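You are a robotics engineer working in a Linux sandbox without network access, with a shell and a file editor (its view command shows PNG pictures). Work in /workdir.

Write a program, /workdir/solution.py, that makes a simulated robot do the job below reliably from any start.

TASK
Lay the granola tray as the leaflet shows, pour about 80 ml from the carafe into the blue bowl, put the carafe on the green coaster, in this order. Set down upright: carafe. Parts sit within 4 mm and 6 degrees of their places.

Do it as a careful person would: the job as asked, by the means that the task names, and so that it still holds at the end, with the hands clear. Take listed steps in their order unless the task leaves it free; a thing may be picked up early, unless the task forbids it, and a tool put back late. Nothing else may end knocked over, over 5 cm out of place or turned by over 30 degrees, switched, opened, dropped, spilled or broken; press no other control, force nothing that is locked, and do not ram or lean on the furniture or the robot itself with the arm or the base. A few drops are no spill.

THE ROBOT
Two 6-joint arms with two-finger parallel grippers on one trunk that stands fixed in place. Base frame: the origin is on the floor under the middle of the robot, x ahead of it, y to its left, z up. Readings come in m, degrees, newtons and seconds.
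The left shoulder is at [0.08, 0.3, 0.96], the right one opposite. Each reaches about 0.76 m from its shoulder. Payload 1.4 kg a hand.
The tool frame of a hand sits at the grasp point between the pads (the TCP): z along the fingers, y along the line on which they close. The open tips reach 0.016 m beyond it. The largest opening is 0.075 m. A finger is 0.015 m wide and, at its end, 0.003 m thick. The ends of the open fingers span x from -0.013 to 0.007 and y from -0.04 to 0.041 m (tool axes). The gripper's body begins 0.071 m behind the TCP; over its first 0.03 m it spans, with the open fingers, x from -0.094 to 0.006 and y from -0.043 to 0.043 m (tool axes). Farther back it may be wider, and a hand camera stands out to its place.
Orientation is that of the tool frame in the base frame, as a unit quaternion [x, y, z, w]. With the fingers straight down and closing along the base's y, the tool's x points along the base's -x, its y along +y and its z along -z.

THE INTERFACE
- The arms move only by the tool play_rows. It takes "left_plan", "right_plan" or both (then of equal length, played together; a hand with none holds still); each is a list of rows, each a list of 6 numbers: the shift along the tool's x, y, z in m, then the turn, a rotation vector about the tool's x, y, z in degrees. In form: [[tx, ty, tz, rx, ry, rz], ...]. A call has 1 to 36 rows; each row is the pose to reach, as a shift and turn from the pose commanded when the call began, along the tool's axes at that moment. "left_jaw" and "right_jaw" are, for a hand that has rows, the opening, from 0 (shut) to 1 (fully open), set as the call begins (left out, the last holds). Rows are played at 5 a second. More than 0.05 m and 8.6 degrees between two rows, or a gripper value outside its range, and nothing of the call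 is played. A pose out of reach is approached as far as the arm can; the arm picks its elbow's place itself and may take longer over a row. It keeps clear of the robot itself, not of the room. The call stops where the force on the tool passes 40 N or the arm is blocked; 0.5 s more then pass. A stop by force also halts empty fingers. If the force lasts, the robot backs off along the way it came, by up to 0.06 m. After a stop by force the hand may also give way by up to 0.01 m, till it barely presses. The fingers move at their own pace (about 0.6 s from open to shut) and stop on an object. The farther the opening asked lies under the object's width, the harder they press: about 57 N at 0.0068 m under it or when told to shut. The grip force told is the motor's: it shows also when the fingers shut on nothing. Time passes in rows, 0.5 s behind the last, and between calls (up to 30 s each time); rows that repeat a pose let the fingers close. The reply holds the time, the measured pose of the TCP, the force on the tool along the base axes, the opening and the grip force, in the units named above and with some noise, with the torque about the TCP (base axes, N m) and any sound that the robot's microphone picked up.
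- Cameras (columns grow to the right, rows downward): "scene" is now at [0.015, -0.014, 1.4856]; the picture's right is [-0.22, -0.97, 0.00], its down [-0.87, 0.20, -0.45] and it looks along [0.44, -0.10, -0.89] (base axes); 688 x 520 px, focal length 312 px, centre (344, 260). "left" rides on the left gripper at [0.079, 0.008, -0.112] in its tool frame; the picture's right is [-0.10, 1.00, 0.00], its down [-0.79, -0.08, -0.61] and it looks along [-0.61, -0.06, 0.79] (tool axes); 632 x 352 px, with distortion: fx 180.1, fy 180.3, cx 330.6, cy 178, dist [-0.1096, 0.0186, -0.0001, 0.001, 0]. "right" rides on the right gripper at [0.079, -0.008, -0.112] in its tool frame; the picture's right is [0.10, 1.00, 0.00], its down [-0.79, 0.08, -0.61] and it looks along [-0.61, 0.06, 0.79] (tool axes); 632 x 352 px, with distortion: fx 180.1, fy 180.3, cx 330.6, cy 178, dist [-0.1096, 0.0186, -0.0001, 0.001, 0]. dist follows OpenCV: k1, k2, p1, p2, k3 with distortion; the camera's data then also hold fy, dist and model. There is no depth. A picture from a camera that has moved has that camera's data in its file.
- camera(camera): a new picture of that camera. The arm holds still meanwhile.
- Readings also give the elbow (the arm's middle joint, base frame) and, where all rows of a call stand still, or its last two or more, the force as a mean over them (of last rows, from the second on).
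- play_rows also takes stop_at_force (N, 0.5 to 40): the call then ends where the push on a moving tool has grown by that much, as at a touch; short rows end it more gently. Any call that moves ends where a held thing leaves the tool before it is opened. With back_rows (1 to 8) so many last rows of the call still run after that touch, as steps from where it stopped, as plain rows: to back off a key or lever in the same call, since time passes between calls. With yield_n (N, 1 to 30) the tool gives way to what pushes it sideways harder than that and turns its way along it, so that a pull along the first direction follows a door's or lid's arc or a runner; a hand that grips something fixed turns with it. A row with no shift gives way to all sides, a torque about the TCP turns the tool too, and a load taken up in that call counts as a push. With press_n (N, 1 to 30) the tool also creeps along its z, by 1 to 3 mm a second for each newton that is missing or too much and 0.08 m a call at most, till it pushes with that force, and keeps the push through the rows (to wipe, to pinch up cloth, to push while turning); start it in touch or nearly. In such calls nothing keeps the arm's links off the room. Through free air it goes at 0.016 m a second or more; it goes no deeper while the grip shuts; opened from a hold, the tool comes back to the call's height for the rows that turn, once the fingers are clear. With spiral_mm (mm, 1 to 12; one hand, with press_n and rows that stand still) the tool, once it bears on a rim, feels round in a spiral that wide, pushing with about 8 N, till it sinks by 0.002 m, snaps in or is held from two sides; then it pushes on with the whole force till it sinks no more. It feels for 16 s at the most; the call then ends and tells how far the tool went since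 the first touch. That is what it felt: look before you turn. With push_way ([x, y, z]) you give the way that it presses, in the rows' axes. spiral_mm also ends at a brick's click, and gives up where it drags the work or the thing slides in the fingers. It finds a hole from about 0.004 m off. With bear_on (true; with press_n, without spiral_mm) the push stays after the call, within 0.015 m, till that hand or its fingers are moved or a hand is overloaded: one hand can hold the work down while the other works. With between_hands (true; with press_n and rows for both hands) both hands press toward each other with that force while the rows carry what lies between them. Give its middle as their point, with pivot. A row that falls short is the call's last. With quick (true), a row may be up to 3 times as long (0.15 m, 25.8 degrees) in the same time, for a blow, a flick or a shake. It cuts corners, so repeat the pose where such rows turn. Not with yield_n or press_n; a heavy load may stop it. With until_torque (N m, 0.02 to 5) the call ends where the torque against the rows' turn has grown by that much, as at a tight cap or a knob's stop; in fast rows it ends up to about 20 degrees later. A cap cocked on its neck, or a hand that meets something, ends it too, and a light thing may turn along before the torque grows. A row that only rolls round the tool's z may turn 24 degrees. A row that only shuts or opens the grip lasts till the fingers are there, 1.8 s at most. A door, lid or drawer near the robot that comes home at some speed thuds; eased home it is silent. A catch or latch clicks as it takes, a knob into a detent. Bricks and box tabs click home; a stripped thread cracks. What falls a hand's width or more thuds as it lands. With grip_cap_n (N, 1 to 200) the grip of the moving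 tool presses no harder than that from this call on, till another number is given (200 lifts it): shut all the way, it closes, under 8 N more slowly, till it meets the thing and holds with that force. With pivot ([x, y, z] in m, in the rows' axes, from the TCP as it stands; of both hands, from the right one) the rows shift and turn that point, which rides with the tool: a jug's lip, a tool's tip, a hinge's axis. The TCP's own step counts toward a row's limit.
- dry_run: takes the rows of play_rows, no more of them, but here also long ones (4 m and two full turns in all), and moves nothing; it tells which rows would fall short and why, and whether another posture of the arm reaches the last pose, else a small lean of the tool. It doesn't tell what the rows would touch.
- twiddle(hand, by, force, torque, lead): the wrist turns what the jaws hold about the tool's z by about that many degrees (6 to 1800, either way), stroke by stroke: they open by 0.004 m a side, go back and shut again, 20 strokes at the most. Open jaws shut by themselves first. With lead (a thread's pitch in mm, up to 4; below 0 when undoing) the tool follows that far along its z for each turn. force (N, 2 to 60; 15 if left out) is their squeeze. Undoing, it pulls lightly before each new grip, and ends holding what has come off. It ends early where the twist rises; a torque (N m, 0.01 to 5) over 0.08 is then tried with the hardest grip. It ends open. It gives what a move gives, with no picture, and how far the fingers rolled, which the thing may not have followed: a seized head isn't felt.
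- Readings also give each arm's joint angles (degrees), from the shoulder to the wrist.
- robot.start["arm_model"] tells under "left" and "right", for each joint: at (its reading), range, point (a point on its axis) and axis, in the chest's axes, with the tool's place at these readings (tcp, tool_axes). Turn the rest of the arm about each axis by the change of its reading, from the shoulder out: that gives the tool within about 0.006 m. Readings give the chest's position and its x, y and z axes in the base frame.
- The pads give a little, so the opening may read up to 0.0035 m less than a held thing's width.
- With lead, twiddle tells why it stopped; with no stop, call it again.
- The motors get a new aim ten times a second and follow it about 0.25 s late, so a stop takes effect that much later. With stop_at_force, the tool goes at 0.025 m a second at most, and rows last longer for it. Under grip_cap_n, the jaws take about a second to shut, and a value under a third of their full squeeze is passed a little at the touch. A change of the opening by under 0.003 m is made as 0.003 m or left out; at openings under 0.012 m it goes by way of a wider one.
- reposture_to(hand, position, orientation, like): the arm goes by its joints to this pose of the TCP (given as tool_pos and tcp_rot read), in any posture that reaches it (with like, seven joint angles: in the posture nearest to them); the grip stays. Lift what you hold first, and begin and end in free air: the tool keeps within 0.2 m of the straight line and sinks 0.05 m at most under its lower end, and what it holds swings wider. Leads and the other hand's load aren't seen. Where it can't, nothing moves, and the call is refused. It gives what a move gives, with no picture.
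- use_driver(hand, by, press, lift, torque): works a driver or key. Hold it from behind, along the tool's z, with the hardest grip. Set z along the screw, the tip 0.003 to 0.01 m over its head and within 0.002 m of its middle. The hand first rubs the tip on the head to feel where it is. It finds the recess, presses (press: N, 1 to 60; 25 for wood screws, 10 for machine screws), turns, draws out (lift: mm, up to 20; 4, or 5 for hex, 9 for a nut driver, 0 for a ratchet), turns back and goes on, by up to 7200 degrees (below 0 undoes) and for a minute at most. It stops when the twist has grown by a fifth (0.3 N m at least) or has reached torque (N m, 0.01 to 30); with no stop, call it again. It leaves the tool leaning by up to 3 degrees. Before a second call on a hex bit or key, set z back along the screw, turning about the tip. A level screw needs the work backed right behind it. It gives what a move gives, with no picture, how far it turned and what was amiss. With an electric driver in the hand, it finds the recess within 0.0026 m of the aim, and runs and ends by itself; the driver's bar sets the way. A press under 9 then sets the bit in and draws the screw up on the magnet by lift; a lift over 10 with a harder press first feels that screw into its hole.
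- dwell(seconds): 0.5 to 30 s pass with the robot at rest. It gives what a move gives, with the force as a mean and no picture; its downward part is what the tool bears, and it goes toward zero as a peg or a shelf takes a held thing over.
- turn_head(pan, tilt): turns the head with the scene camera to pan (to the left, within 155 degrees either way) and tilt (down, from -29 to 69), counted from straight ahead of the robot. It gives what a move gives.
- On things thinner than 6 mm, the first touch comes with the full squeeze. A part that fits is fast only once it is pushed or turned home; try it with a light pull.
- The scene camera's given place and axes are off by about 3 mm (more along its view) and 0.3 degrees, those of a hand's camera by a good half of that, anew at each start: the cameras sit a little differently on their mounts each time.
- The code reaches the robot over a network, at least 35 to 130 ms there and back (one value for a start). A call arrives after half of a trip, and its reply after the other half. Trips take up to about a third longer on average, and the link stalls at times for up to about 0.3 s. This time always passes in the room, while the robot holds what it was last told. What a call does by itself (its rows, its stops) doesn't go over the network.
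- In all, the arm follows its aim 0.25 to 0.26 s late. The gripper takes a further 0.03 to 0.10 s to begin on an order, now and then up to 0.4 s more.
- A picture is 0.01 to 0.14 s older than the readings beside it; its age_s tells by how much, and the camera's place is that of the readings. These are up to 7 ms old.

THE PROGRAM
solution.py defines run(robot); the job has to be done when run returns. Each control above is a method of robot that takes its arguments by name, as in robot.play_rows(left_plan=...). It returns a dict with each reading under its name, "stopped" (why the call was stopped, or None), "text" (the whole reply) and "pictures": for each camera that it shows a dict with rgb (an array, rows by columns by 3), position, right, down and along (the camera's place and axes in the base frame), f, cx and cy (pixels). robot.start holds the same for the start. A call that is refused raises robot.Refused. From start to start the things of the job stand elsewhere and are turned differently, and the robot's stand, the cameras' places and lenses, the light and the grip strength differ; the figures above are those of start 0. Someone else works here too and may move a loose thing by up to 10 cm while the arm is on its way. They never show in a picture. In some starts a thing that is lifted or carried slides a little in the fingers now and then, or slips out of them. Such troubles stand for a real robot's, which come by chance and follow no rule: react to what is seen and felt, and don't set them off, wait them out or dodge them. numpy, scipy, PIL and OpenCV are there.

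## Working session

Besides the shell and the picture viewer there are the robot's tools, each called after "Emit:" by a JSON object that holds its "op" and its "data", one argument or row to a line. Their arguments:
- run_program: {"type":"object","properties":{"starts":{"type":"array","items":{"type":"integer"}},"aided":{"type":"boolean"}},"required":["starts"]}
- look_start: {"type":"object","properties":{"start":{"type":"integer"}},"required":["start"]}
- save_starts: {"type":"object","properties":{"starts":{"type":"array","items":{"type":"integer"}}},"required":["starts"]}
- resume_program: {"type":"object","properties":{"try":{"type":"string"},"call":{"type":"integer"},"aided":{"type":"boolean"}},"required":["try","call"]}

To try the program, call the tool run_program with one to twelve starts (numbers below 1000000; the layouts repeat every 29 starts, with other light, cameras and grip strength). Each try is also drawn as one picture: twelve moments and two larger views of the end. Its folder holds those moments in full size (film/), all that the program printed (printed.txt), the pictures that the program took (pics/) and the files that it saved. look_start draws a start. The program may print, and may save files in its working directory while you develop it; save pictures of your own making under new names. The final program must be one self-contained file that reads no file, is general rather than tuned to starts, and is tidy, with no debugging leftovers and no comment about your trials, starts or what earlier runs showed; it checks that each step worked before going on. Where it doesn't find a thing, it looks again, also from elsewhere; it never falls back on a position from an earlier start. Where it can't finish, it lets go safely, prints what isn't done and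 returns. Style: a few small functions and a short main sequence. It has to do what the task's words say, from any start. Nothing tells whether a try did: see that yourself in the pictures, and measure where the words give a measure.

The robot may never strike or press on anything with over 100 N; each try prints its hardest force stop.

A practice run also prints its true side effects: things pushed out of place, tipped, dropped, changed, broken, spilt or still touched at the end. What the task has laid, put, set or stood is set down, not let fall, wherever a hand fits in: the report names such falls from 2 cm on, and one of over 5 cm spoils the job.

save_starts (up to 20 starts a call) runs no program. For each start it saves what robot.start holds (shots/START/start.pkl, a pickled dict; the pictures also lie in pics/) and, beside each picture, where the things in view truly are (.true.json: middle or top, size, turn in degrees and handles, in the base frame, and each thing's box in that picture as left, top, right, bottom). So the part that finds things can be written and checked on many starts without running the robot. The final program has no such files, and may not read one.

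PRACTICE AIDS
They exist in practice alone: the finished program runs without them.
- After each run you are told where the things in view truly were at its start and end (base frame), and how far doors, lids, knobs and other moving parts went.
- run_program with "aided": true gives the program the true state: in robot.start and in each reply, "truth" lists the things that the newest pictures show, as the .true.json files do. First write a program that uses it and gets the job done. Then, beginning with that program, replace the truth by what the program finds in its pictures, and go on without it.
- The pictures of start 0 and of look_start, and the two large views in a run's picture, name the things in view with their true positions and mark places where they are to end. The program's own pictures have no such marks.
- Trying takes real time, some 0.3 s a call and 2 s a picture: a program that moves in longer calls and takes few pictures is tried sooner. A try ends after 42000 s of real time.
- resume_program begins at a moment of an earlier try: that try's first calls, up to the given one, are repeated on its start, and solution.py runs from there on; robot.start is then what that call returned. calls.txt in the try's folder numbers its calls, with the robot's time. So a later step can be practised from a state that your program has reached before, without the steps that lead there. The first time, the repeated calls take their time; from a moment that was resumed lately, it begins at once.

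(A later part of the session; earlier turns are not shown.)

Emit:
{"op": "run_program", "data": {
  "starts": [3,8,13,24],
  "aided": true
}}

```text
start 3: the program ran to its end; ended at 10 s after 4 calls; force stops 0; side effects: none; picture: runs/025_start3/film.png
truly, at the start (base frame, m): blue bowl middle [0.545, 0.39, 0.768], turned -88.0 degrees; breakfast spoon middle [0.573, -0.227, 0.754], turned 177.0 degrees; syrup pot middle [0.638, -0.345, 0.766], turned 87.0 degrees; large granola cluster middle [0.407, 0.499, 0.755], turned -88.0 degrees; large granola cluster middle [0.389, 0.429, 0.755], turned -38.0 degrees; large granola cluster middle [0.412, 0.36, 0.755], turned 12.0 degrees; bamboo granola tray middle [0.517, 0.118, 0.75], turned -97.0 degrees; carafe middle [0.492, -0.353, 0.8], turned 87.0 degrees; green coaster top [0.465, 0.225, 0.752], turned 83.0 degrees; breakfast parts tray middle [0.484, 0.433, 0.745], turned -88.0 degrees; breakfast fittings tray middle [0.57, -0.302, 0.745], turned 87.0 degrees; breakfast leaflet middle [0.779, 0.095, 0.873], turned -92.0 degrees
truly, at the end (base frame, m): blue bowl middle [0.545, 0.39, 0.768], turned -88.0 degrees; breakfast spoon middle [0.573, -0.227, 0.754], turned 177.0 degrees; syrup pot middle [0.638, -0.345, 0.766], turned 87.0 degrees; large granola cluster middle [0.407, 0.499, 0.755], turned -88.0 degrees; large granola cluster middle [0.389, 0.429, 0.755], turned -38.0 degrees; large granola cluster middle [0.412, 0.36, 0.755], turned 12.0 degrees; bamboo granola tray middle [0.517, 0.118, 0.75], turned -97.0 degrees; carafe middle [0.492, -0.353, 0.8], turned 87.0 degrees; green coaster top [0.465, 0.225, 0.752], turned 83.0 degrees
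EXC NameError("name 'S' is not defined") [('main', 7)]

start 8: the program ran to its end; ended at 10 s after 4 calls; force stops 0; side effects: none; picture: runs/025_start8/film.png
truly, at the start (base frame, m): blue bowl middle [0.554, 0.354, 0.768], turned -91.0 degrees; breakfast spoon middle [0.522, -0.255, 0.754], turned -172.0 degrees; syrup pot middle [0.606, -0.36, 0.766], turned 98.0 degrees; large granola cluster middle [0.42, 0.47, 0.755], turned -91.0 degrees; large granola cluster middle [0.4, 0.4, 0.755], turned -41.0 degrees; large granola cluster middle [0.419, 0.331, 0.755], turned 9.0 degrees; bamboo granola tray middle [0.474, 0.033, 0.75], turned -93.0 degrees; carafe middle [0.464, -0.394, 0.8], turned 98.0 degrees; green coaster top [0.415, 0.137, 0.752], turned 87.0 degrees; breakfast parts tray middle [0.494, 0.4, 0.745], turned -91.0 degrees; breakfast fittings tray middle [0.531, -0.329, 0.745], turned 98.0 degrees; breakfast leaflet middle [0.768, 0.09, 0.873], turned -87.0 degrees
truly, at the end (base frame, m): blue bowl middle [0.554, 0.354, 0.768], turned -91.0 degrees; breakfast spoon middle [0.522, -0.255, 0.754], turned -172.0 degrees; syrup pot middle [0.606, -0.36, 0.766], turned 98.0 degrees; large granola cluster middle [0.42, 0.47, 0.755], turned -91.0 degrees; large granola cluster middle [0.4, 0.4, 0.755], turned -41.0 degrees; large granola cluster middle [0.419, 0.331, 0.755], turned 9.0 degrees; bamboo granola tray middle [0.474, 0.033, 0.75], turned -93.0 degrees; carafe middle [0.464, -0.394, 0.8], turned 98.0 degrees; green coaster top [0.415, 0.137, 0.752], turned 87.0 degrees
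EXC NameError("name 'S' is not defined") [('main', 7)]

start 13: the program ran to its end; ended at 10 s after 4 calls; force stops 0; side effects: none; picture: runs/025_start13/film.png
truly, at the start (base frame, m): blue bowl middle [0.556, 0.354, 0.768], turned -94.0 degrees; breakfast spoon middle [0.453, -0.221, 0.754], turned -177.0 degrees; syrup pot middle [0.528, -0.333, 0.766], turned 93.0 degrees; large granola cluster middle [0.43, 0.478, 0.755], turned -94.0 degrees; large granola cluster middle [0.406, 0.41, 0.755], turned -44.0 degrees; large granola cluster middle [0.42, 0.339, 0.755], turned 6.0 degrees; bamboo granola tray middle [0.475, 0.026, 0.75], turned -157.0 degrees; carafe middle [0.384, -0.355, 0.8], turned 93.0 degrees; green coaster top [0.541, 0.125, 0.752], turned 23.0 degrees; breakfast fittings tray middle [0.456, -0.296, 0.745], turned 93.0 degrees; breakfast parts tray middle [0.5, 0.403, 0.745], turned -94.0 degrees; breakfast leaflet middle [0.79, 0.115, 0.873], turned -87.0 degrees
truly, at the end (base frame, m): blue bowl middle [0.556, 0.354, 0.768], turned -94.0 degrees; breakfast spoon middle [0.453, -0.221, 0.754], turned -177.0 degrees; syrup pot middle [0.528, -0.333, 0.766], turned 93.0 degrees; large granola cluster middle [0.43, 0.478, 0.755], turned -94.0 degrees; large granola cluster middle [0.406, 0.41, 0.755], turned -44.0 degrees; large granola cluster middle [0.42, 0.339, 0.755], turned 6.0 degrees; bamboo granola tray middle [0.475, 0.026, 0.75], turned -157.0 degrees; carafe middle [0.384, -0.355, 0.8], turned 93.0 degrees; green coaster top [0.541, 0.125, 0.752], turned 23.0 degrees
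EXC NameError("name 'S' is not defined") [('main', 7)]

start 24: the program ran to its end; ended at 10 s after 4 calls; force stops 0; side effects: none; picture: runs/025_start24/film.png
truly, at the start (base frame, m): blue bowl middle [0.55, 0.312, 0.768], turned -98.0 degrees; breakfast spoon middle [0.479, -0.417, 0.754], turned 5.0 degrees; syrup pot middle [0.4, -0.308, 0.766], turned -85.0 degrees; large granola cluster middle [0.431, 0.443, 0.755], turned -98.0 degrees; large granola cluster middle [0.403, 0.377, 0.755], turned -48.0 degrees; large granola cluster middle [0.413, 0.305, 0.755], turned 2.0 degrees; bamboo granola tray middle [0.46, 0.036, 0.75], turned -84.0 degrees; carafe middle [0.543, -0.281, 0.8], turned -85.0 degrees; green coaster top [0.385, 0.128, 0.752], turned 96.0 degrees; breakfast fittings tray middle [0.473, -0.342, 0.745], turned -85.0 degrees; breakfast parts tray middle [0.496, 0.365, 0.745], turned -98.0 degrees
truly, at the end (base frame, m): blue bowl middle [0.55, 0.312, 0.768], turned -98.0 degrees; breakfast spoon middle [0.479, -0.417, 0.754], turned 5.0 degrees; syrup pot middle [0.4, -0.308, 0.766], turned -85.0 degrees; large granola cluster middle [0.431, 0.443, 0.755], turned -98.0 degrees; large granola cluster middle [0.403, 0.377, 0.755], turned -48.0 degrees; large granola cluster middle [0.413, 0.305, 0.755], turned 2.0 degrees; bamboo granola tray middle [0.46, 0.036, 0.75], turned -84.0 degrees; carafe middle [0.543, -0.281, 0.8], turned -85.0 degrees; green coaster top [0.385, 0.128, 0.752], turned 96.0 degrees
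EXC NameError("name 'S' is not defined") [('main', 7)]
```

```bash
cd /workdir; sed -i '4a S=tr.sol' solution.py; cat dev/rec.py; python -m pyflakes solution.py 2>/dev/null | grep -v "may be undefined" | head
```

```text
import pickle
class Rec:
    """logging proxy round the robot"""
    def __init__(s,robot):
        s.r=robot; s.start=robot.start; s.Refused=robot.Refused; s.log=[('start',None,robot.start)]
    def __getattr__(s,name):
        f=getattr(s.r,name)
        def call(**k):
            r=f(**k); s.log.append((name,k,r)); return r
        return call
    def save(s,f='log.pkl'): pickle.dump(s.log,open(f,'wb'))
```

Emit:
{"op": "run_program", "data": {
  "starts": [3,8,13,24],
  "aided": true
}}

```text
start 3: the program ran to its end; ended at 34 s after 13 calls; force stops 0; side effects: none; picture: runs/026_start3/film.png
truly, at the start (base frame, m): blue bowl middle [0.545, 0.39, 0.768], turned -88.0 degrees; breakfast spoon middle [0.573, -0.227, 0.754], turned 177.0 degrees; syrup pot middle [0.638, -0.345, 0.766], turned 87.0 degrees; large granola cluster middle [0.407, 0.499, 0.755], turned -88.0 degrees; large granola cluster middle [0.389, 0.429, 0.755], turned -38.0 degrees; large granola cluster middle [0.412, 0.36, 0.755], turned 12.0 degrees; bamboo granola tray middle [0.517, 0.118, 0.75], turned -97.0 degrees; carafe middle [0.492, -0.353, 0.8], turned 87.0 degrees; green coaster top [0.465, 0.225, 0.752], turned 83.0 degrees; breakfast parts tray middle [0.484, 0.433, 0.745], turned -88.0 degrees; breakfast fittings tray middle [0.57, -0.302, 0.745], turned 87.0 degrees; breakfast leaflet middle [0.779, 0.095, 0.873], turned -92.0 degrees
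truly, at the end (base frame, m): blue bowl middle [0.49, 0.445, 0.768], turned -87.0 degrees; breakfast spoon middle [0.573, -0.227, 0.754], turned 177.0 degrees; syrup pot middle [0.638, -0.345, 0.766], turned 87.0 degrees; large granola cluster middle [0.407, 0.499, 0.755], turned -88.0 degrees; large granola cluster middle [0.389, 0.429, 0.755], turned -38.0 degrees; large granola cluster middle [0.412, 0.36, 0.755], turned 12.0 degrees; bamboo granola tray middle [0.517, 0.118, 0.75], turned -97.0 degrees; carafe middle [0.492, -0.353, 0.8], turned 87.0 degrees; green coaster top [0.465, 0.225, 0.752], turned 83.0 degrees; breakfast parts tray middle [0.484, 0.433, 0.745], turned -88.0 degrees; breakfast leaflet middle [0.779, 0.095, 0.873], turned -92.0 degrees
EXC Trouble('the bowl is not where it was') [('main', 8), ('shift_to', 1106), ('pick', 1029)]

start 8: the program ran to its end; ended at 275 s after 162 calls; force stops 0; side effects: none; picture: runs/026_start8/film.png
truly, at the start (base frame, m): blue bowl middle [0.554, 0.354, 0.768], turned -91.0 degrees; breakfast spoon middle [0.522, -0.255, 0.754], turned -172.0 degrees; syrup pot middle [0.606, -0.36, 0.766], turned 98.0 degrees; large granola cluster middle [0.42, 0.47, 0.755], turned -91.0 degrees; large granola cluster middle [0.4, 0.4, 0.755], turned -41.0 degrees; large granola cluster middle [0.419, 0.331, 0.755], turned 9.0 degrees; bamboo granola tray middle [0.474, 0.033, 0.75], turned -93.0 degrees; carafe middle [0.464, -0.394, 0.8], turned 98.0 degrees; green coaster top [0.415, 0.137, 0.752], turned 87.0 degrees; breakfast parts tray middle [0.494, 0.4, 0.745], turned -91.0 degrees; breakfast fittings tray middle [0.531, -0.329, 0.745], turned 98.0 degrees; breakfast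 leaflet middle [0.768, 0.09, 0.873], turned -87.0 degrees
truly, at the end (base frame, m): blue bowl middle [0.485, 0.039, 0.772], turned -132.0 degrees; breakfast spoon middle [0.522, -0.255, 0.754], turned -172.0 degrees; syrup pot middle [0.606, -0.36, 0.766], turned 98.0 degrees; large granola cluster middle [0.397, 0.067, 0.759], turned 163.0 degrees; large granola cluster middle [0.521, 0.109, 0.763], turned -90.0 degrees; large granola cluster middle [0.565, 0.077, 0.759], turned -52.0 degrees; bamboo granola tray middle [0.474, 0.033, 0.75], turned -93.0 degrees; carafe middle [0.464, -0.394, 0.8], turned 98.0 degrees; green coaster top [0.415, 0.137, 0.752], turned 87.0 degrees; breakfast leaflet middle [0.768, 0.09, 0.873], turned -87.0 degrees; breakfast parts tray middle [0.495, 0.4, 0.745], turned -91.0 degrees; breakfast fittings tray middle [0.531, -0.329, 0.745], turned 98.0 degrees
5.3 6.5 11.4

start 13: the program ran to its end; ended at 302 s after 166 calls; force stops 0; side effects: none; picture: runs/026_start13/film.png
truly, at the start (base frame, m): blue bowl middle [0.556, 0.354, 0.768], turned -94.0 degrees; breakfast spoon middle [0.453, -0.221, 0.754], turned -177.0 degrees; syrup pot middle [0.528, -0.333, 0.766], turned 93.0 degrees; large granola cluster middle [0.43, 0.478, 0.755], turned -94.0 degrees; large granola cluster middle [0.406, 0.41, 0.755], turned -44.0 degrees; large granola cluster middle [0.42, 0.339, 0.755], turned 6.0 degrees; bamboo granola tray middle [0.475, 0.026, 0.75], turned -157.0 degrees; carafe middle [0.384, -0.355, 0.8], turned 93.0 degrees; green coaster top [0.541, 0.125, 0.752], turned 23.0 degrees; breakfast fittings tray middle [0.456, -0.296, 0.745], turned 93.0 degrees; breakfast parts tray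 middle [0.5, 0.403, 0.745], turned -94.0 degrees; breakfast leaflet middle [0.79, 0.115, 0.873], turned -87.0 degrees
truly, at the end (base frame, m): blue bowl middle [0.485, 0.018, 0.772], turned -138.0 degrees; breakfast spoon middle [0.453, -0.221, 0.754], turned -177.0 degrees; syrup pot middle [0.528, -0.333, 0.766], turned 93.0 degrees; large granola cluster middle [0.536, -0.045, 0.757], turned 154.0 degrees; large granola cluster middle [0.415, 0.051, 0.759], turned -141.0 degrees; large granola cluster middle [0.499, 0.093, 0.761], turned -146.0 degrees; bamboo granola tray middle [0.475, 0.026, 0.75], turned -157.0 degrees; carafe middle [0.384, -0.355, 0.8], turned 93.0 degrees; green coaster top [0.541, 0.125, 0.752], turned 23.0 degrees; breakfast leaflet middle [0.79, 0.115, 0.873], turned -87.0 degrees; breakfast parts tray middle [0.506, 0.406, 0.745], turned -95.0 degrees; breakfast fittings tray middle [0.456, -0.296, 0.745], turned 93.0 degrees
12.1 5.0 4.8

start 24: the program ran to its end; ended at 275 s after 157 calls; force stops 0; side effects: none; picture: runs/026_start24/film.png
truly, at the start (base frame, m): blue bowl middle [0.55, 0.312, 0.768], turned -98.0 degrees; breakfast spoon middle [0.479, -0.417, 0.754], turned 5.0 degrees; syrup pot middle [0.4, -0.308, 0.766], turned -85.0 degrees; large granola cluster middle [0.431, 0.443, 0.755], turned -98.0 degrees; large granola cluster middle [0.403, 0.377, 0.755], turned -48.0 degrees; large granola cluster middle [0.413, 0.305, 0.755], turned 2.0 degrees; bamboo granola tray middle [0.46, 0.036, 0.75], turned -84.0 degrees; carafe middle [0.543, -0.281, 0.8], turned -85.0 degrees; green coaster top [0.385, 0.128, 0.752], turned 96.0 degrees; breakfast fittings tray middle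 [0.473, -0.342, 0.745], turned -85.0 degrees; breakfast parts tray middle [0.496, 0.365, 0.745], turned -98.0 degrees
truly, at the end (base frame, m): blue bowl middle [0.474, 0.042, 0.772], turned -148.0 degrees; breakfast spoon middle [0.479, -0.417, 0.754], turned 5.0 degrees; syrup pot middle [0.4, -0.308, 0.766], turned -85.0 degrees; large granola cluster middle [0.394, 0.063, 0.759], turned -124.0 degrees; large granola cluster middle [0.483, 0.105, 0.757], turned -58.0 degrees; bamboo granola tray middle [0.46, 0.036, 0.75], turned -84.0 degrees; carafe middle [0.543, -0.281, 0.8], turned -85.0 degrees; green coaster top [0.385, 0.128, 0.752], turned 96.0 degrees; breakfast parts tray middle [0.497, 0.365, 0.745], turned -98.0 degrees; breakfast leaflet middle [0.792, -0.036, 0.873], turned -93.0 degrees
22.2 7.2 12.4
```

```bash
cd /workdir/dev; wc -l parts/*.py; cat parts/10_geometry.py parts/20_things.py
```

```text
  157 parts/10_geometry.py
  147 parts/20_things.py
  225 parts/30_seeing.py
   37 parts/35_search.py
  161 parts/40_arm.py
  124 parts/50_plan.py
  144 parts/60_table.py
  168 parts/70_handle.py
   93 parts/80_pour.py
   35 parts/90_main.py
 1291 total
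"""Lays the granola tray, pours 80 ml into the bowl and sets the carafe on its coaster.

The scene camera finds the things. A Kalman filter lays their outlines on the edges in the
hand pictures, and so learns both where they are and how far the arms' readings are off.
Lengths are in metres, angles in radians, and a pose is a 4 x 4 matrix.
"""
import copy
import itertools
from contextlib import suppress
from dataclasses import dataclass

import cv2
import numpy as np
from numpy import degrees as deg, radians as rad
from numpy.linalg import inv, norm
from scipy.ndimage import gaussian_filter1d, maximum_filter1d, uniform_filter1d
from scipy.spatial import ConvexHull
from scipy.spatial.transform import Rotation

MM = 0.001
X, Y, Z = range(3)


class Trouble(Exception):
    """A step did not work."""


# ---------------------------------------------------------------- poses and shapes

def spin(axis, angle):
    cos, sin = np.cos(angle), np.sin(angle)
    i, j = (axis + 1) % 3, (axis + 2) % 3
    T = np.tile(np.eye(4), np.shape(angle) + (1, 1))
    T[..., i, i], T[..., i, j], T[..., j, i], T[..., j, j] = cos, -sin, sin, cos
    return T


def shift(x=0.0, y=0.0, z=0.0):
    offset = np.stack(np.broadcast_arrays(x, y, z), -1)
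    T = np.tile(np.eye(4), offset.shape[:-1] + (1, 1))
    T[..., :3, 3] = offset
    return T


def pose(rotation, position):
    T = np.eye(4)
    T[:3, :3], T[:3, 3] = rotation.as_matrix(), position
    return T


def as_pose(twist):
    return pose(Rotation.from_rotvec(twist[3:]), twist[:3])


def as_twist(T):
    return np.r_[T[:3, 3], Rotation.from_matrix(T[:3, :3]).as_rotvec()]


def carry(T, points):
    return points @ np.swapaxes(T[..., :3, :3], -1, -2) + T[..., None, :3, 3]


def heading(T):
    return np.arctan2(T[1, 0], T[0, 0])


def slant(T):
    return np.arccos(np.clip(T[2, 2], -1, 1))


def levelled(T, height):
    return shift(T[0, 3], T[1, 3], height) @ spin(Z, heading(T))


def lathe(*profile, at=(0, 0), count=36):
    """Rings of points, from (radius, height) pairs in mm."""
    turn = np.linspace(0, 2 * np.pi, count, endpoint=False)
    return MM * np.vstack([np.c_[at[0] + r * np.cos(turn), at[1] + r * np.sin(turn), np.full(count, z)]
                           for r, z in profile])


def frame(half_x, half_y, z, at=(0, 0), count=12):
    """Points round a level rectangle, from sizes in mm."""
    corners = np.array([(-1, -1, 1), (1, -1, 1), (1, 1, 1), (-1, 1, 1)]) * (half_x, half_y, z) + (*at, 0)
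    return MM * np.linspace(corners, np.roll(corners, -1, 0), count, endpoint=False).reshape(-1, 3)


def block(*sections):
    """Corners of a convex piece, from sections (x from, x to, y from, y to, z) in mm."""
    return MM * np.array([(x, y, s[4]) for s in sections for x in s[:2] for y in s[2:4]])


# ---------------------------------------------------------------- the arms' build

UPPER_ARM, FOREARM, CRANK, WRIST, HAND, HAND_OFFSET = 0.264, 0.2522, rad(13.76), 0.0739, 0.1665, 0.0437
LOW, HIGH = rad([-100, -30, 35, -84, -84, -114]), rad([100, 112, 160, 84, 84, 114])
FRICTION_LAG = rad([0.56, 1.5, 0.9, 0.92, 0.82, 0.83])      # how far each joint trails its command
BACKLASH = rad([0.16, 0.09, 0.03, 0.04, 0.1, 0.08])         # the part of this that the readings do not show
JOINT_SCATTER = rad([0.08, 0.25, 0.2, 0.2, 0.17, 0.2])      # how exactly a small step can be made
STIFFNESS = np.array([80, 80, 80, 10, 10, 10])              # N m per radian
BODY_MIDDLE, BODY_REACH = (0, 0, 0.93), (0.16, 0.42, 0.08)
WIDEST = 0.075
FINGER = [block((-7, 7, 0, 3, 16), (-13, 7, 0, 5.5, 9), (-48, 7, 0, 17, -25)),
          block((-48, 7, 0, 17, -25), (-90, 7, 0, 26, -43), (-90, 7, 0, 26, -62))]
PALM = [block((-94, 7, -50, 50, -62), (-94, 7, -45, 45, -105)),
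        block((-78, -10, -34, 34, -105), (-95, 10, -50, 50, -230)),
        block((-15, 102, -20, 20, -106), (-15, 102, -20, 20, -136))]


def forward(base, joints):
    swing, shoulder, elbow, pitch, yaw, roll = np.moveaxis(joints, -1, 0)
    return (shift(*base) @ spin(Z, swing) @ shift(0.02) @ spin(Y, shoulder) @ shift(z=UPPER_ARM)
            @ spin(Y, elbow - CRANK) @ shift(z=FOREARM) @ spin(Y, pitch + CRANK) @ shift(z=WRIST)
            @ spin(X, yaw) @ spin(Z, roll) @ shift(HAND_OFFSET, 0, HAND))


def inverse(base, T):
    x, y, z = np.moveaxis((T @ [-HAND_OFFSET, 0, -HAND, 1])[..., :3] - base, -1, 0)
    swing = np.arctan2(y, x)
    R = spin(Z, -swing) @ T
    tip = np.arctan2(R[..., 0, 2], R[..., 2, 2]) % (2 * np.pi)
    out, up = np.hypot(x, y) - 0.02 - WRIST * np.sin(tip), z - WRIST * np.cos(tip)
    bend = np.arccos(np.clip((out**2 + up**2 - UPPER_ARM**2 - FOREARM**2) / (2 * UPPER_ARM * FOREARM), -1, 1))
    shoulder = np.arctan2(out, up) - np.arctan2(FOREARM * np.sin(bend), UPPER_ARM + FOREARM * np.cos(bend))
    return np.stack([swing, shoulder, bend + CRANK, tip - shoulder - bend - CRANK,
                     -np.arcsin(np.clip(R[..., 1, 2], -1, 1)), np.arctan2(R[..., 1, 0], R[..., 1, 1])], -1)


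def slack(base, joints):
    """How far an arm is from its joints' ends and, with 4 mm for a degree, from the robot's own body."""
    outside = np.abs(carry(forward(base, joints), np.vstack(PALM)) - BODY_MIDDLE) - BODY_REACH
    return np.minimum(np.minimum(joints - LOW, HIGH - joints).min(-1), rad(outside.max(-1).min(-1) / (4 * MM)))


def gripper(opening):
    """The hand as convex pieces in the tool frame."""
    return [(piece + (0, opening / 2, 0)) * (1, side, 1) for piece in FINGER for side in (1, -1)] + PALM


def clearance(tools, pieces, points):
    """For each tool pose, how near the pieces that ride with it come to any of the points."""
    gaps = np.full(len(tools), 1.0)
    planes = [np.unique(ConvexHull(piece).equations.round(5), axis=0).astype(np.float32) for piece in pieces]
    for i, local in enumerate(carry(inv(tools), points).astype(np.float32)):
        local = local[norm(local - (0, 0, -0.06), axis=1) < 0.22]
        if len(local):
            gaps[i] = min((local @ plane[:, :3].T + plane[:, 3]).max(1).min() for plane in planes)
    return gaps


def grips(spots, leans, tilts=(0,), turns=(0,), bite=8):
    """Tool poses that close on a spot (mm) of a thing, this far (mm) beyond the grasp point."""
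    return np.array([shift(*np.multiply(spot, MM)) @ spin(Z, rad(turn)) @ spin(X, rad(tilt))
                     @ spin(Y, rad(180 - lean)) @ shift(2 * MM, 0, -bite * MM)
                     for spot, lean, tilt, turn in itertools.product(spots, leans, tilts, turns)])


# ---------------------------------------------------------------- the things

TABLE, START_HEIGHT, FLOOR = 0.74, 0.7435, 8 * MM     # FLOOR: the tray's, above the table
ANY_EDGE, DARK_LINE, WOOD_BEGINS = "any edge", "dark line", "wood begins"

# A tone is log brightness, log red/green and log green/blue. These are middle and spread, against the table's;
# the oats are measured against what lies round them.
SHADE, REDNESS = np.float32((-0.7, 0.06, 0.12)), np.float32((0.08, 1, 0))     # shade does not change the redness
COLOURS = {"white": ((0.1, 0.05, -0.03), (0.6, 0.045, 0.07)),
           "wood": ((-0.4, 0.29, 0.39), (0.8, 0.13, 0.16)),
           "cork": ((-0.7, -0.3, 0.17), (0.7, 0.14, 0.12)),
           "blue": ((0, -0.17, -0.24), (1.2, 0.16, 0.15)),
           "oats": ((-1.1, 0.2, 0.38), (0.8, 0.14, 0.22)),
           "green": ((-0.6, -0.54, 0.37), (0.9, 0.24, 0.2)),
           "steel": ((-0.9, 0.03, -0.03), (0.6, 0.1, 0.13)),
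           "syrup": ((-1.2, 0.53, 0.4), (0.6, 0.2, 0.3))}


def on_tray(x, y, z=0, turn=0):
    return shift(x * MM, y * MM, FLOOR + z * MM) @ spin(Z, rad(turn))


# The places that the leaflet shows, in the tray's frame.
BOWL_PLACE, POT_PLACE, SPOON_PLACE = on_tray(-6, 12), on_tray(-108, 68), on_tray(108, 0, turn=90)
CLUSTER_PLACES = [on_tray(-6, 31.6, 4), on_tray(-23, 2.2, 4), on_tray(11, 2.2, 4)]
COASTER = on_tray(-100, -65, 4)


def spread(across, up, tilt, turn):
    """Standard deviations of a pose, from mm and degrees."""
    return np.r_[across * MM, across * MM, up * MM, rad([tilt, tilt, turn])]


def turns(*degrees):
    return spin(Z, rad(np.arange(*degrees)))


@dataclass
class Outline:
    """A convex piece of a thing, and how the tone changes from outside it to inside."""
    points: np.ndarray
    step: object
    rough: float = 0.2 * MM
    side: int = 0           # 1 or -1: only the half toward or away from the camera shows
    top: float = np.inf     # nothing shows above this height


@dataclass
class Kind:
    name: str
    solid: np.ndarray       # points on its surface; the origin is the middle of its foot
    outlines: list
    marks: list             # (points, colour, weight) that tell it in a picture; the first is round
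    least: float            # the score that its marks have to reach
    headings: np.ndarray = None     # the turns to try in a search, unless it is round
    grips: np.ndarray = None        # the best first
    width: float = 0.0      # between the pads
    opening: float = 0.0    # of the fingers to take it
    parting: float = 0.016  # how far they part to leave it
    squeeze: float = 0.0    # N
    weight: float = 0.0     # N
    play: tuple = (1.5, 3, 4, 3)    # how it may shift in the fingers, as for spread()
    rests: tuple = ()       # where it can wait on the tray for another grip or the other hand


def dots(*profile, at=(0, 0)):
    return lathe(*profile, at=at, count=10)


def oval_bar(*sections):
    """Points round oval sections (x, half width, half thickness, height) in mm."""
    turn = np.linspace(0, 2 * np.pi, 12, endpoint=False)
    return MM * np.vstack([np.c_[np.full(12, x), w * np.cos(turn), z + t * np.sin(turn)] for x, w, t, z in sections])


def leaflet_kind():
    sheet = lambda points: carry(spin(Y, rad(-70)) @ shift(141 * MM), points)
    page = np.vstack([frame(141 * share, 210 * share, 0) for share in (1, 0.8, 0.6, 0.4)])
    marks = [(sheet(frame(136, 205, 0, count=8)), "white", 0.7), (sheet(frame(150, 219, 0, count=8)), "white", -0.5),
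             (sheet(frame(100, 150, 0)), DARK_LINE, 1)]
    return Kind("leaflet", sheet(page), [], marks, 0.4, turns(-12, 13, 2))


def tray_kind():
    box, coaster = np.r_[frame(150, 115, 0), frame(150, 115, 20)], (-100, -65)
    solid = np.r_[frame(147, 112, 20, count=30), frame(26, 109, 14, (108, 0), count=24)]
    outlines = [Outline(box, WOOD_BEGINS), Outline(lathe((40, 8.5), (40, 12), at=coaster), (0, -0.6, -0.2))]
    marks = [(dots((33, 12), at=coaster), "cork", 0.3), (frame(142, 107, 15, count=8), "wood", 0.7),
             (frame(160, 125, 10, count=8), "wood", -0.7)]
    return Kind("tray", solid, outlines, marks, 0.62, turns(0, 360, 3))


def bowl_kind():
    body = lathe((41, 0.7), (46.7, 8), (49, 18), (52, 30), (54, 40), (59.8, 47.3))
    marks = [(dots((53, 47), (45, 47)), "blue", 1), (lathe((66, 45), count=20), "blue", -0.7)]
    rim = grips([(0, 52, 30)], (20, 10, 30, 40, 50), [-16], bite=0)
    both = np.stack([rim, np.diag([1, -1, 1, 1]) @ rim @ np.diag([1, -1, 1, 1])], 1).reshape(-1, 4, 4)
    inside = lathe((38, 5), (43, 11), (46, 20), (49, 30), (52, 40), (55, 47))
    return Kind("bowl", np.r_[body, inside], [Outline(body, (0, -0.11, -0.11), 0.6 * MM)], marks, 0.45,
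                grips=both, width=4 * MM, opening=40 * MM, parting=34 * MM, squeeze=40, weight=0.9)


def cluster_kind():
    body = lathe((12.7, 1), (14.9, 6), (11.7, 13), (5.7, 21.8), count=16)
    marks = [(dots((9, 12), (4, 12)), "oats", 1), (dots((22, 12), (27, 12)), "oats", -1.5)]
    return Kind("cluster", body, [Outline(body, (0, 0.2, 0.35), 1.2 * MM)], marks, 0.74,
                grips=grips([(0, 0, 12)], (15, 22, 8, 28, 34, 40), bite=6.5), width=28 * MM, opening=39 * MM,
                parting=7 * MM, squeeze=4, play=(1.5, 2, 2, 0), rests=[COASTER])


def spoon_kind():
    handle = oval_bar((-98.5, 4, 2, 5.4), (-92.5, 10.8, 5.6, 5.4), (-50, 10.9, 7.3, 9), (10.7, 8.6, 6.3, 15.6))
    head = lathe((20.7, 10), (12.4, 2.4)) * (1.46, 1, 1) + (68.3 * MM, 0, 0)
    marks = [(dots((5, 9), at=(-44, 0)), "green", 0.1), (frame(48, 5, 9, (-44, 0), 5), "green", 0.65),
             (frame(63, 19, 9, (-44, 0), 5), "green", -0.5), (dots((12, 8), at=(70, 0)), "steel", 0.25)]
    outlines = [Outline(handle, (0, -0.35, 0.05), 0.7 * MM), Outline(head, ANY_EDGE, 0.7 * MM)]
    return Kind("spoon", np.r_[handle, head], outlines, marks, 0.55, turns(0, 360, 3),
                grips=grips([(-22, 0, 11.5), (-55, 0, 11)], (20, 10, 30, 0, 40, -10), (0, 10, -10), (0, 180), bite=9),
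                width=21 * MM, opening=33 * MM, parting=11 * MM, squeeze=25, weight=0.3,
                rests=[on_tray(x, y, z, turn + back) for back in (0, 180)
                       for x, y, z, turn in ((-32, -82, 2, 0), (-106, 0, 4, 90), (-100, -4, 4, 105))])


def pot_kind():
    body, mouth = lathe((22.3, 1.8), (22.4, 15), (22.5, 30), (22.5, 42.5)), lathe((18.3, 44))
    outlines = [Outline(body, ANY_EDGE), Outline(mouth, (0, 0.5, 0.3), side=1), Outline(mouth, (-0.4, 0, 0), side=-1)]
    marks = [(dots((8, 38), (3, 38)), "syrup", 0.6), (dots((22, 44)), "white", 0.4)]
    return Kind("pot", body, outlines, marks, 0.62, grips=grips([(0, 0, 27)], (25, 35, 15, 45, 52), bite=2),
                width=45 * MM, opening=62 * MM, squeeze=20, weight=0.7, rests=[COASTER])


def carafe_kind():
    body = lathe((26, 0), (26, 25), (25.5, 50), (24.5, 75), (20, 95), (20, 112))
    outlines = [Outline(lathe((18.7, 111.3)), DARK_LINE),
                Outline(lathe((24, 4.3), (26.3, 8), (25.6, 55), (25.3, 74)), ANY_EDGE, 0.6 * MM, top=72 * MM),
                Outline(lathe((24, 4.3), (24, 20)), (0.3, 0, 0), top=5 * MM)]
    marks = [(lathe((19, 111), count=24), DARK_LINE, 0.9), (dots((11, 111), (28, 111)), DARK_LINE, -0.6),
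             (dots((12, 12), (12, 35)), "white", 0.4), (dots((12, 12), (12, 35)), DARK_LINE, -1)]
    return Kind("carafe", body, outlines, marks, 0.7, grips=grips([(0, 0, 62)], (60, 55, 65, 50), bite=2),
                width=50 * MM, opening=WIDEST, parting=26 * MM, squeeze=45, weight=2.6, play=(1.5, 0.4, 0.5, 0),
                rests=[on_tray(40, -78)])


LEAFLET, TRAY, BOWL, CLUSTER = leaflet_kind(), tray_kind(), bowl_kind(), cluster_kind()
SPOON, POT, CARAFE = spoon_kind(), pot_kind(), carafe_kind()
```

```bash
cd /workdir/dev; cat parts/30_seeing.py parts/35_search.py
```

```text
# ---------------------------------------------------------------- seeing

class Belief:
    """One Gaussian over all errors: of the arms, of the cameras and of the things' poses."""

    def __init__(self):
        self.mean, self.cov = np.zeros(0), np.zeros((0, 0))

    def add(self, sigma):
        part = np.arange(len(sigma)) + len(self.mean)
        self.mean, self.cov = np.pad(self.mean, (0, len(sigma))), np.pad(self.cov, (0, len(sigma)))
        self.forget(part, sigma)
        return part

    def forget(self, part, sigma, keep=0.0):
        self.mean[part] *= keep
        self.cov[part] *= keep
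        self.cov[:, part] *= keep
        self.cov[part, part] += np.square(sigma) * (1 - keep**2)


class Thing:
    def __init__(self, belief, kind):
        self.belief, self.kind, self.error = belief, kind, belief.add(np.zeros(6))
        self.anchor = self.holder = self.origin = None

    def put(self, at, sigma, holder=None):
        self.anchor, self.holder = at if holder is None else inv(holder.pose()) @ at, holder
        self.belief.forget(self.error, np.zeros(6))
        self.loosen(sigma)

    def loosen(self, sigma):
        self.belief.cov[self.error, self.error] += np.square(sigma) * (1, 1, 1, 1, 1, self.kind.headings is not None)

    def pose(self, state=None):
        state = self.belief.mean if state is None else state
        own = self.anchor @ as_pose(state[self.error])
        return own if self.holder is None else self.holder.pose(state) @ own

    def within(self, other):
        return inv(other.pose()) @ self.pose()

    def distance(self, point):
        return norm(self.pose()[:2, 3] - point[:2])

    def points(self):
        return carry(self.pose(), self.kind.solid)

    def pieces(self):
        return [carry(self.pose(), outline.points) for outline in self.kind.outlines]


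def tone_of(rgb):
    logs = np.log(cv2.GaussianBlur(rgb, (0, 0), 0.7) + 6)
    return np.dstack([logs.mean(2), -np.diff(logs, axis=2)])


def camera_pose(picture):
    axes = np.column_stack([picture[name] for name in ("right", "down", "along")])
    return pose(Rotation.from_matrix(axes), picture["position"])


class View:
    """A picture, with a function that gives the camera's pose from the errors that it depends on."""

    def __init__(self, picture, belief, pose_of, errors, hidden_by=()):
        self.belief, self.pose_of, self.errors = belief, pose_of, errors
        self.focal = np.array([picture["f"], picture.get("fy", picture["f"])])
        self.centre, self.lens = np.array([picture["cx"], picture["cy"]]), picture.get("dist", np.zeros(5))
        self.rgb = picture["rgb"].astype(np.float32)
        self.tone = tone_of(self.rgb)
        self.free = np.pad(np.ones(np.subtract(self.rgb.shape[:2], 4), np.float32), 2) * ~self.covered(hidden_by)

    def pose(self):
        return self.pose_of(self.belief.mean)

    def pixels(self, points, camera=None):
        local = carry(inv(self.pose() if camera is None else camera), points)
        x, y = np.moveaxis(local[..., :2] / np.maximum(local[..., 2:], MM), -1, 0)
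        k1, k2, p1, p2, k3 = self.lens
        r = x * x + y * y
        gain = 1 + r * (k1 + r * (k2 + r * k3))
        bent = np.stack([x * gain + 2 * p1 * x * y + p2 * (r + 2 * x * x),
                         y * gain + 2 * p2 * x * y + p1 * (r + 2 * y * y)], -1)
        return np.clip(bent * self.focal + self.centre, -3000, 3000)

    @staticmethod
    def sample(image, pixels):
        return cv2.remap(image, pixels.astype(np.float32), None, cv2.INTER_LINEAR)

    def silhouette(self, points, camera):
        """Points 3 pixels apart on the outline of a convex piece, and its normals in the picture."""
        local = carry(inv(camera), points)
        ahead = local[:, 2] > 0.25 * norm(local[:, :2], axis=1)
        if ahead.sum() < 3:
            return np.zeros((0, 3)), np.zeros((0, 2))
        flat = (1000 * local[ahead, :2] / local[ahead, 2:]).astype(np.float32)
        corners = points[ahead][cv2.convexHull(flat, returnPoints=False)[:, 0]]
        loop = np.linspace(corners, np.roll(corners, -1, 0), 8, endpoint=False, axis=1).reshape(-1, 3)
        loop = np.r_[loop, loop[:1]]
        way = np.r_[0, np.cumsum(np.clip(norm(np.diff(self.pixels(loop, camera), axis=0), axis=1), 1e-6, 100))]
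        stations = np.arange(0, way[-1], min(3, way[-1] / 24))
        before, rim, after = (np.column_stack([np.interp(stations + d, way, c, period=way[-1]) for c in loop.T])
                              for d in (-1.5, 0, 1.5))
        du, dv = (self.pixels(after, camera) - self.pixels(before, camera)).T
        return rim, np.c_[dv, -du] / (np.hypot(du, dv)[:, None] + 1e-9)

    def covered(self, pieces):
        mask = np.zeros(self.rgb.shape[:2], np.uint8)
        for piece in pieces:
            rim = self.silhouette(piece, self.pose())[0]
            if len(rim):
                cv2.fillPoly(mask, [self.pixels(rim).round().astype(np.int32)], 1)
        return mask > 0

    def without(self, hidden):
        view = copy.copy(self)
        view.free = self.free * ~hidden
        return view

    def edges(self, pixels, normals, step, reach):
        """How far along each normal the best edge lies, and how well it shows (0 to 1)."""
        offsets = np.arange(-reach - 4, reach + 4.1, 0.5)
        line = pixels[:, None] + offsets[:, None] * normals[:, None]
        across = (normals[:, ::-1] * (-1, 1))[:, None]
        tone, rgb = (sum(self.sample(image, line + k * across) for k in (-1, 0, 1)) / 3
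                     for image in (self.tone, self.rgb))
        tone = uniform_filter1d(tone, 3, axis=1)
        inside, middle, outside = tone[:, 4:-12], tone[:, 8:-8], tone[:, 12:-4]
        if step == DARK_LINE:
            match = (np.minimum(inside, outside) - middle)[..., 0] / 0.15
        elif step == ANY_EDGE:
            match = norm((inside - outside) * (1, 2, 2), axis=2) / 0.2
        elif step == WOOD_BEGINS:
            beyond = pixels[:, None] + np.arange(0, reach + 12, 2)[:, None] * normals[:, None]
            ground = uniform_filter1d(self.sample(self.tone, beyond) @ REDNESS, 3).min(1, keepdims=True)
            match = (np.minimum(inside @ REDNESS, ground + 0.22) - outside @ REDNESS) / 0.17
        else:
            match = (inside - outside) @ step / np.dot(step, step)
        match *= uniform_filter1d(self.sample(self.free, line), 15, axis=1)[:, 8:-8] > 0.99
        best = np.argmax(np.tanh(match) * (1 - 0.4 * (offsets[8:-8] / (reach + 2))**2), 1)
        each = np.arange(len(best))
        if step == DARK_LINE:
            sharp = gaussian_filter1d(tone[..., 0], 1.5, axis=1, order=2)
        else:
            inner, outer = rgb[each, best + 4] + 1, rgb[each, best + 12] + 1
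            shade = 1 if step == ANY_EDGE else ((outer * inner).sum(1) / (inner * inner).sum(1))[:, None]
            sharp = np.einsum("ntc,nc->nt", gaussian_filter1d(rgb, 1, axis=1, order=1), outer - shade * inner)
        near = best[:, None] + 8 + np.arange(-3, 4)
        sharp = np.take_along_axis(sharp, near, 1)
        peak = np.maximum(sharp - 0.6 * sharp.max(1, keepdims=True), 0) + 1e-9
        return (peak * offsets[near]).sum(1) / peak.sum(1), np.clip(2.5 * match[each, best] - 0.75, 0, 1)

    def matches(self, outlines, camera, reach):
        """Rows of: outline point, normal, edge pixel, strength, scatter in pixels, outline number."""
        rows = [np.zeros((0, 10))]
        for number, outline in enumerate(outlines):
            points, normals = self.silhouette(outline.points, camera)
            if len(points) == 0:
                continue
            pixels = self.pixels(points, camera)
            outward = points[:, :2] - outline.points[:, :2].mean(0)
            facing = outward @ camera[:2, 3] / (norm(outward, axis=1) * norm(camera[:2, 3]) + 1e-9)
            shown = (self.sample(self.free, pixels[None])[0] > 0.99) & (points[:, Z] < outline.top)
            shown &= outline.side * (facing - 0.35 * outline.side) >= 0
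            if shown.any():
                points, normals, pixels = points[shown], normals[shown], pixels[shown]
                offset, strength = self.edges(pixels, normals, outline.step, reach)
                scatter = np.hypot(0.5, outline.rough * self.focal[0] / norm(points - camera[:3, 3], axis=1))
                rows.append(np.c_[points, normals, pixels + offset[:, None] * normals, strength, scatter,
                                  np.full(len(points), number)])
        return np.vstack(rows)

    def fit(self, thing, least=0.33):
        """Lays the thing's outlines on the picture. Where enough of them fit, the belief learns from it.

        Tells whether they did, or gives None where too little of the thing could show.
        """
        belief, outlines = self.belief, thing.kind.outlines
        if not outlines:
            return None
        active = np.r_[self.errors, thing.error]
        nudges = 1e-5 * np.eye(len(belief.mean))[active]
        camera = lambda state: inv(thing.pose(state)) @ self.pose_of(state)
        state, prior = belief.mean, belief.cov[np.ix_(active, active)]
        moves = np.array([as_twist(inv(camera(state)) @ camera(state + nudge)) for nudge in nudges]).T / 1e-5

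        def slopes(points, at):
            here = self.pixels(points, at)
            return here, np.stack([self.pixels(points, at @ as_pose(d)) - here for d in 1e-5 * np.eye(6)], -1) / 1e-5 @ moves

        here, slope = slopes(np.vstack([outline.points for outline in outlines]), camera(state))
        shown = self.sample(self.free, here[None])[0] > 0.99
        if not shown.any():
            return None
        doubt = np.median(np.sqrt(np.einsum("nij,jk,nik->n", slope, prior, slope))[shown])
        for reach in np.geomspace(np.clip(2 * doubt + 2, 4, 30), 3, 4 if doubt < 8 else 7).round():
            rows = self.matches(outlines, camera(state), reach)
            if len(rows) < 16:
                return None
            here, slope = slopes(rows[:, :3], camera(state))
            normals, strength, scatter = rows[:, 3:5], rows[:, 7], rows[:, 8]
            swell = rows[:, 9:] == np.arange(len(outlines))
            design = np.c_[np.einsum("ni,nij->nj", normals, slope), swell]
            step = np.r_[(state - belief.mean)[active], np.zeros(len(outlines))]
            target = ((rows[:, 5:7] - here) * normals).sum(1) + design @ step
            joint = np.diag(np.r_[np.zeros(len(active)), (0.7 * scatter @ swell / (swell.sum(0) + 1e-6))**2])
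            joint[:len(active), :len(active)] = prior
            for width in np.geomspace(reach / 2, max(reach / 8, 0.5), 4):
                scale = np.maximum(width, 1.5 * scatter)
                weight = 0.4 * strength / (1 + ((target - design @ step) / scale)**2)**2 / scale**2
                info = design.T @ (weight[:, None] * design)
                gain = inv(np.eye(len(joint)) + info @ joint)
                pull = gain @ design.T @ (weight * target)
                step = joint @ pull
            state = belief.mean + belief.cov[:, active] @ pull[:len(active)]
        good = strength * (np.abs(target - design @ step) < 2 * scatter)
        View.debug = dict(rows=rows, miss=target - design @ step, good=good, swell=step[len(active):], doubt=doubt)
        if good.sum() < max(9, least * len(rows)):
            return False
        learned = belief.cov[:, active] @ (gain @ info)[:len(active), :len(active)] @ belief.cov[active]
        belief.mean, belief.cov = state, belief.cov - (learned + learned.T) / 2
        return True


def area(x_from, x_to, y_from, y_to, z):
    """A grid of points at one height."""
    x, y = np.meshgrid(np.arange(x_from, x_to, 3.5 * MM), np.arange(y_from, y_to, 3.5 * MM))
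    return np.dstack([x, y, np.full_like(x, z)])


def likeness(view, colour, cast):
    """For each pixel, how well it matches a colour (0 to 1)."""
    if colour == DARK_LINE:
        dark = cv2.morphologyEx(view.tone[..., 0], cv2.MORPH_BLACKHAT, np.ones((5, 5), np.uint8))
        return view.free * np.tanh(dark / 0.15)
    if colour == "oats":
        cast = tone_of(cv2.medianBlur(view.rgb.astype(np.uint8), 41).astype(np.float32))
    middle, width = np.float32(COLOURS[colour])
    shades = (0, 0.5, 1) if colour == "white" else (0,)
    misses = [np.square(np.square((view.tone - cast - middle - shade * SHADE) / width)).sum(2) for shade in shades]
    return view.free * np.exp(-0.5 * np.min(misses, 0))


def search(view, kind, cast, spots, favour):
    """The score and the pose of the best match for a kind of thing on a grid of spots; `favour` adds to their scores."""
    maps = {colour: likeness(view, colour, cast) for _, colour, _ in kind.marks}
    centre = kind.marks[0][0].mean(0) * (1, 1, 0)

    def score(marks, places, turn):
        return sum(weight / len(points) * view.sample(maps[colour], view.pixels(places + turn[:, :3, :3] @ (point - centre)))
                   for points, colour, weight in marks for point in points)

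    rough = score(kind.marks if kind.headings is None else kind.marks[:1], spots, np.eye(4)[None])
    best = np.argsort(-rough - favour, axis=None)[:800]
    places = spots.reshape(-1, 3)[best]
    headings = np.eye(4)[None] if kind.headings is None else kind.headings
    scores = score(kind.marks, places[:, None], headings) + favour.ravel()[best, None]
    i, j = np.unravel_index(scores.argmax(), scores.shape)
    return scores[i, j], shift(*places[i]) @ headings[j] @ shift(*-centre)
```

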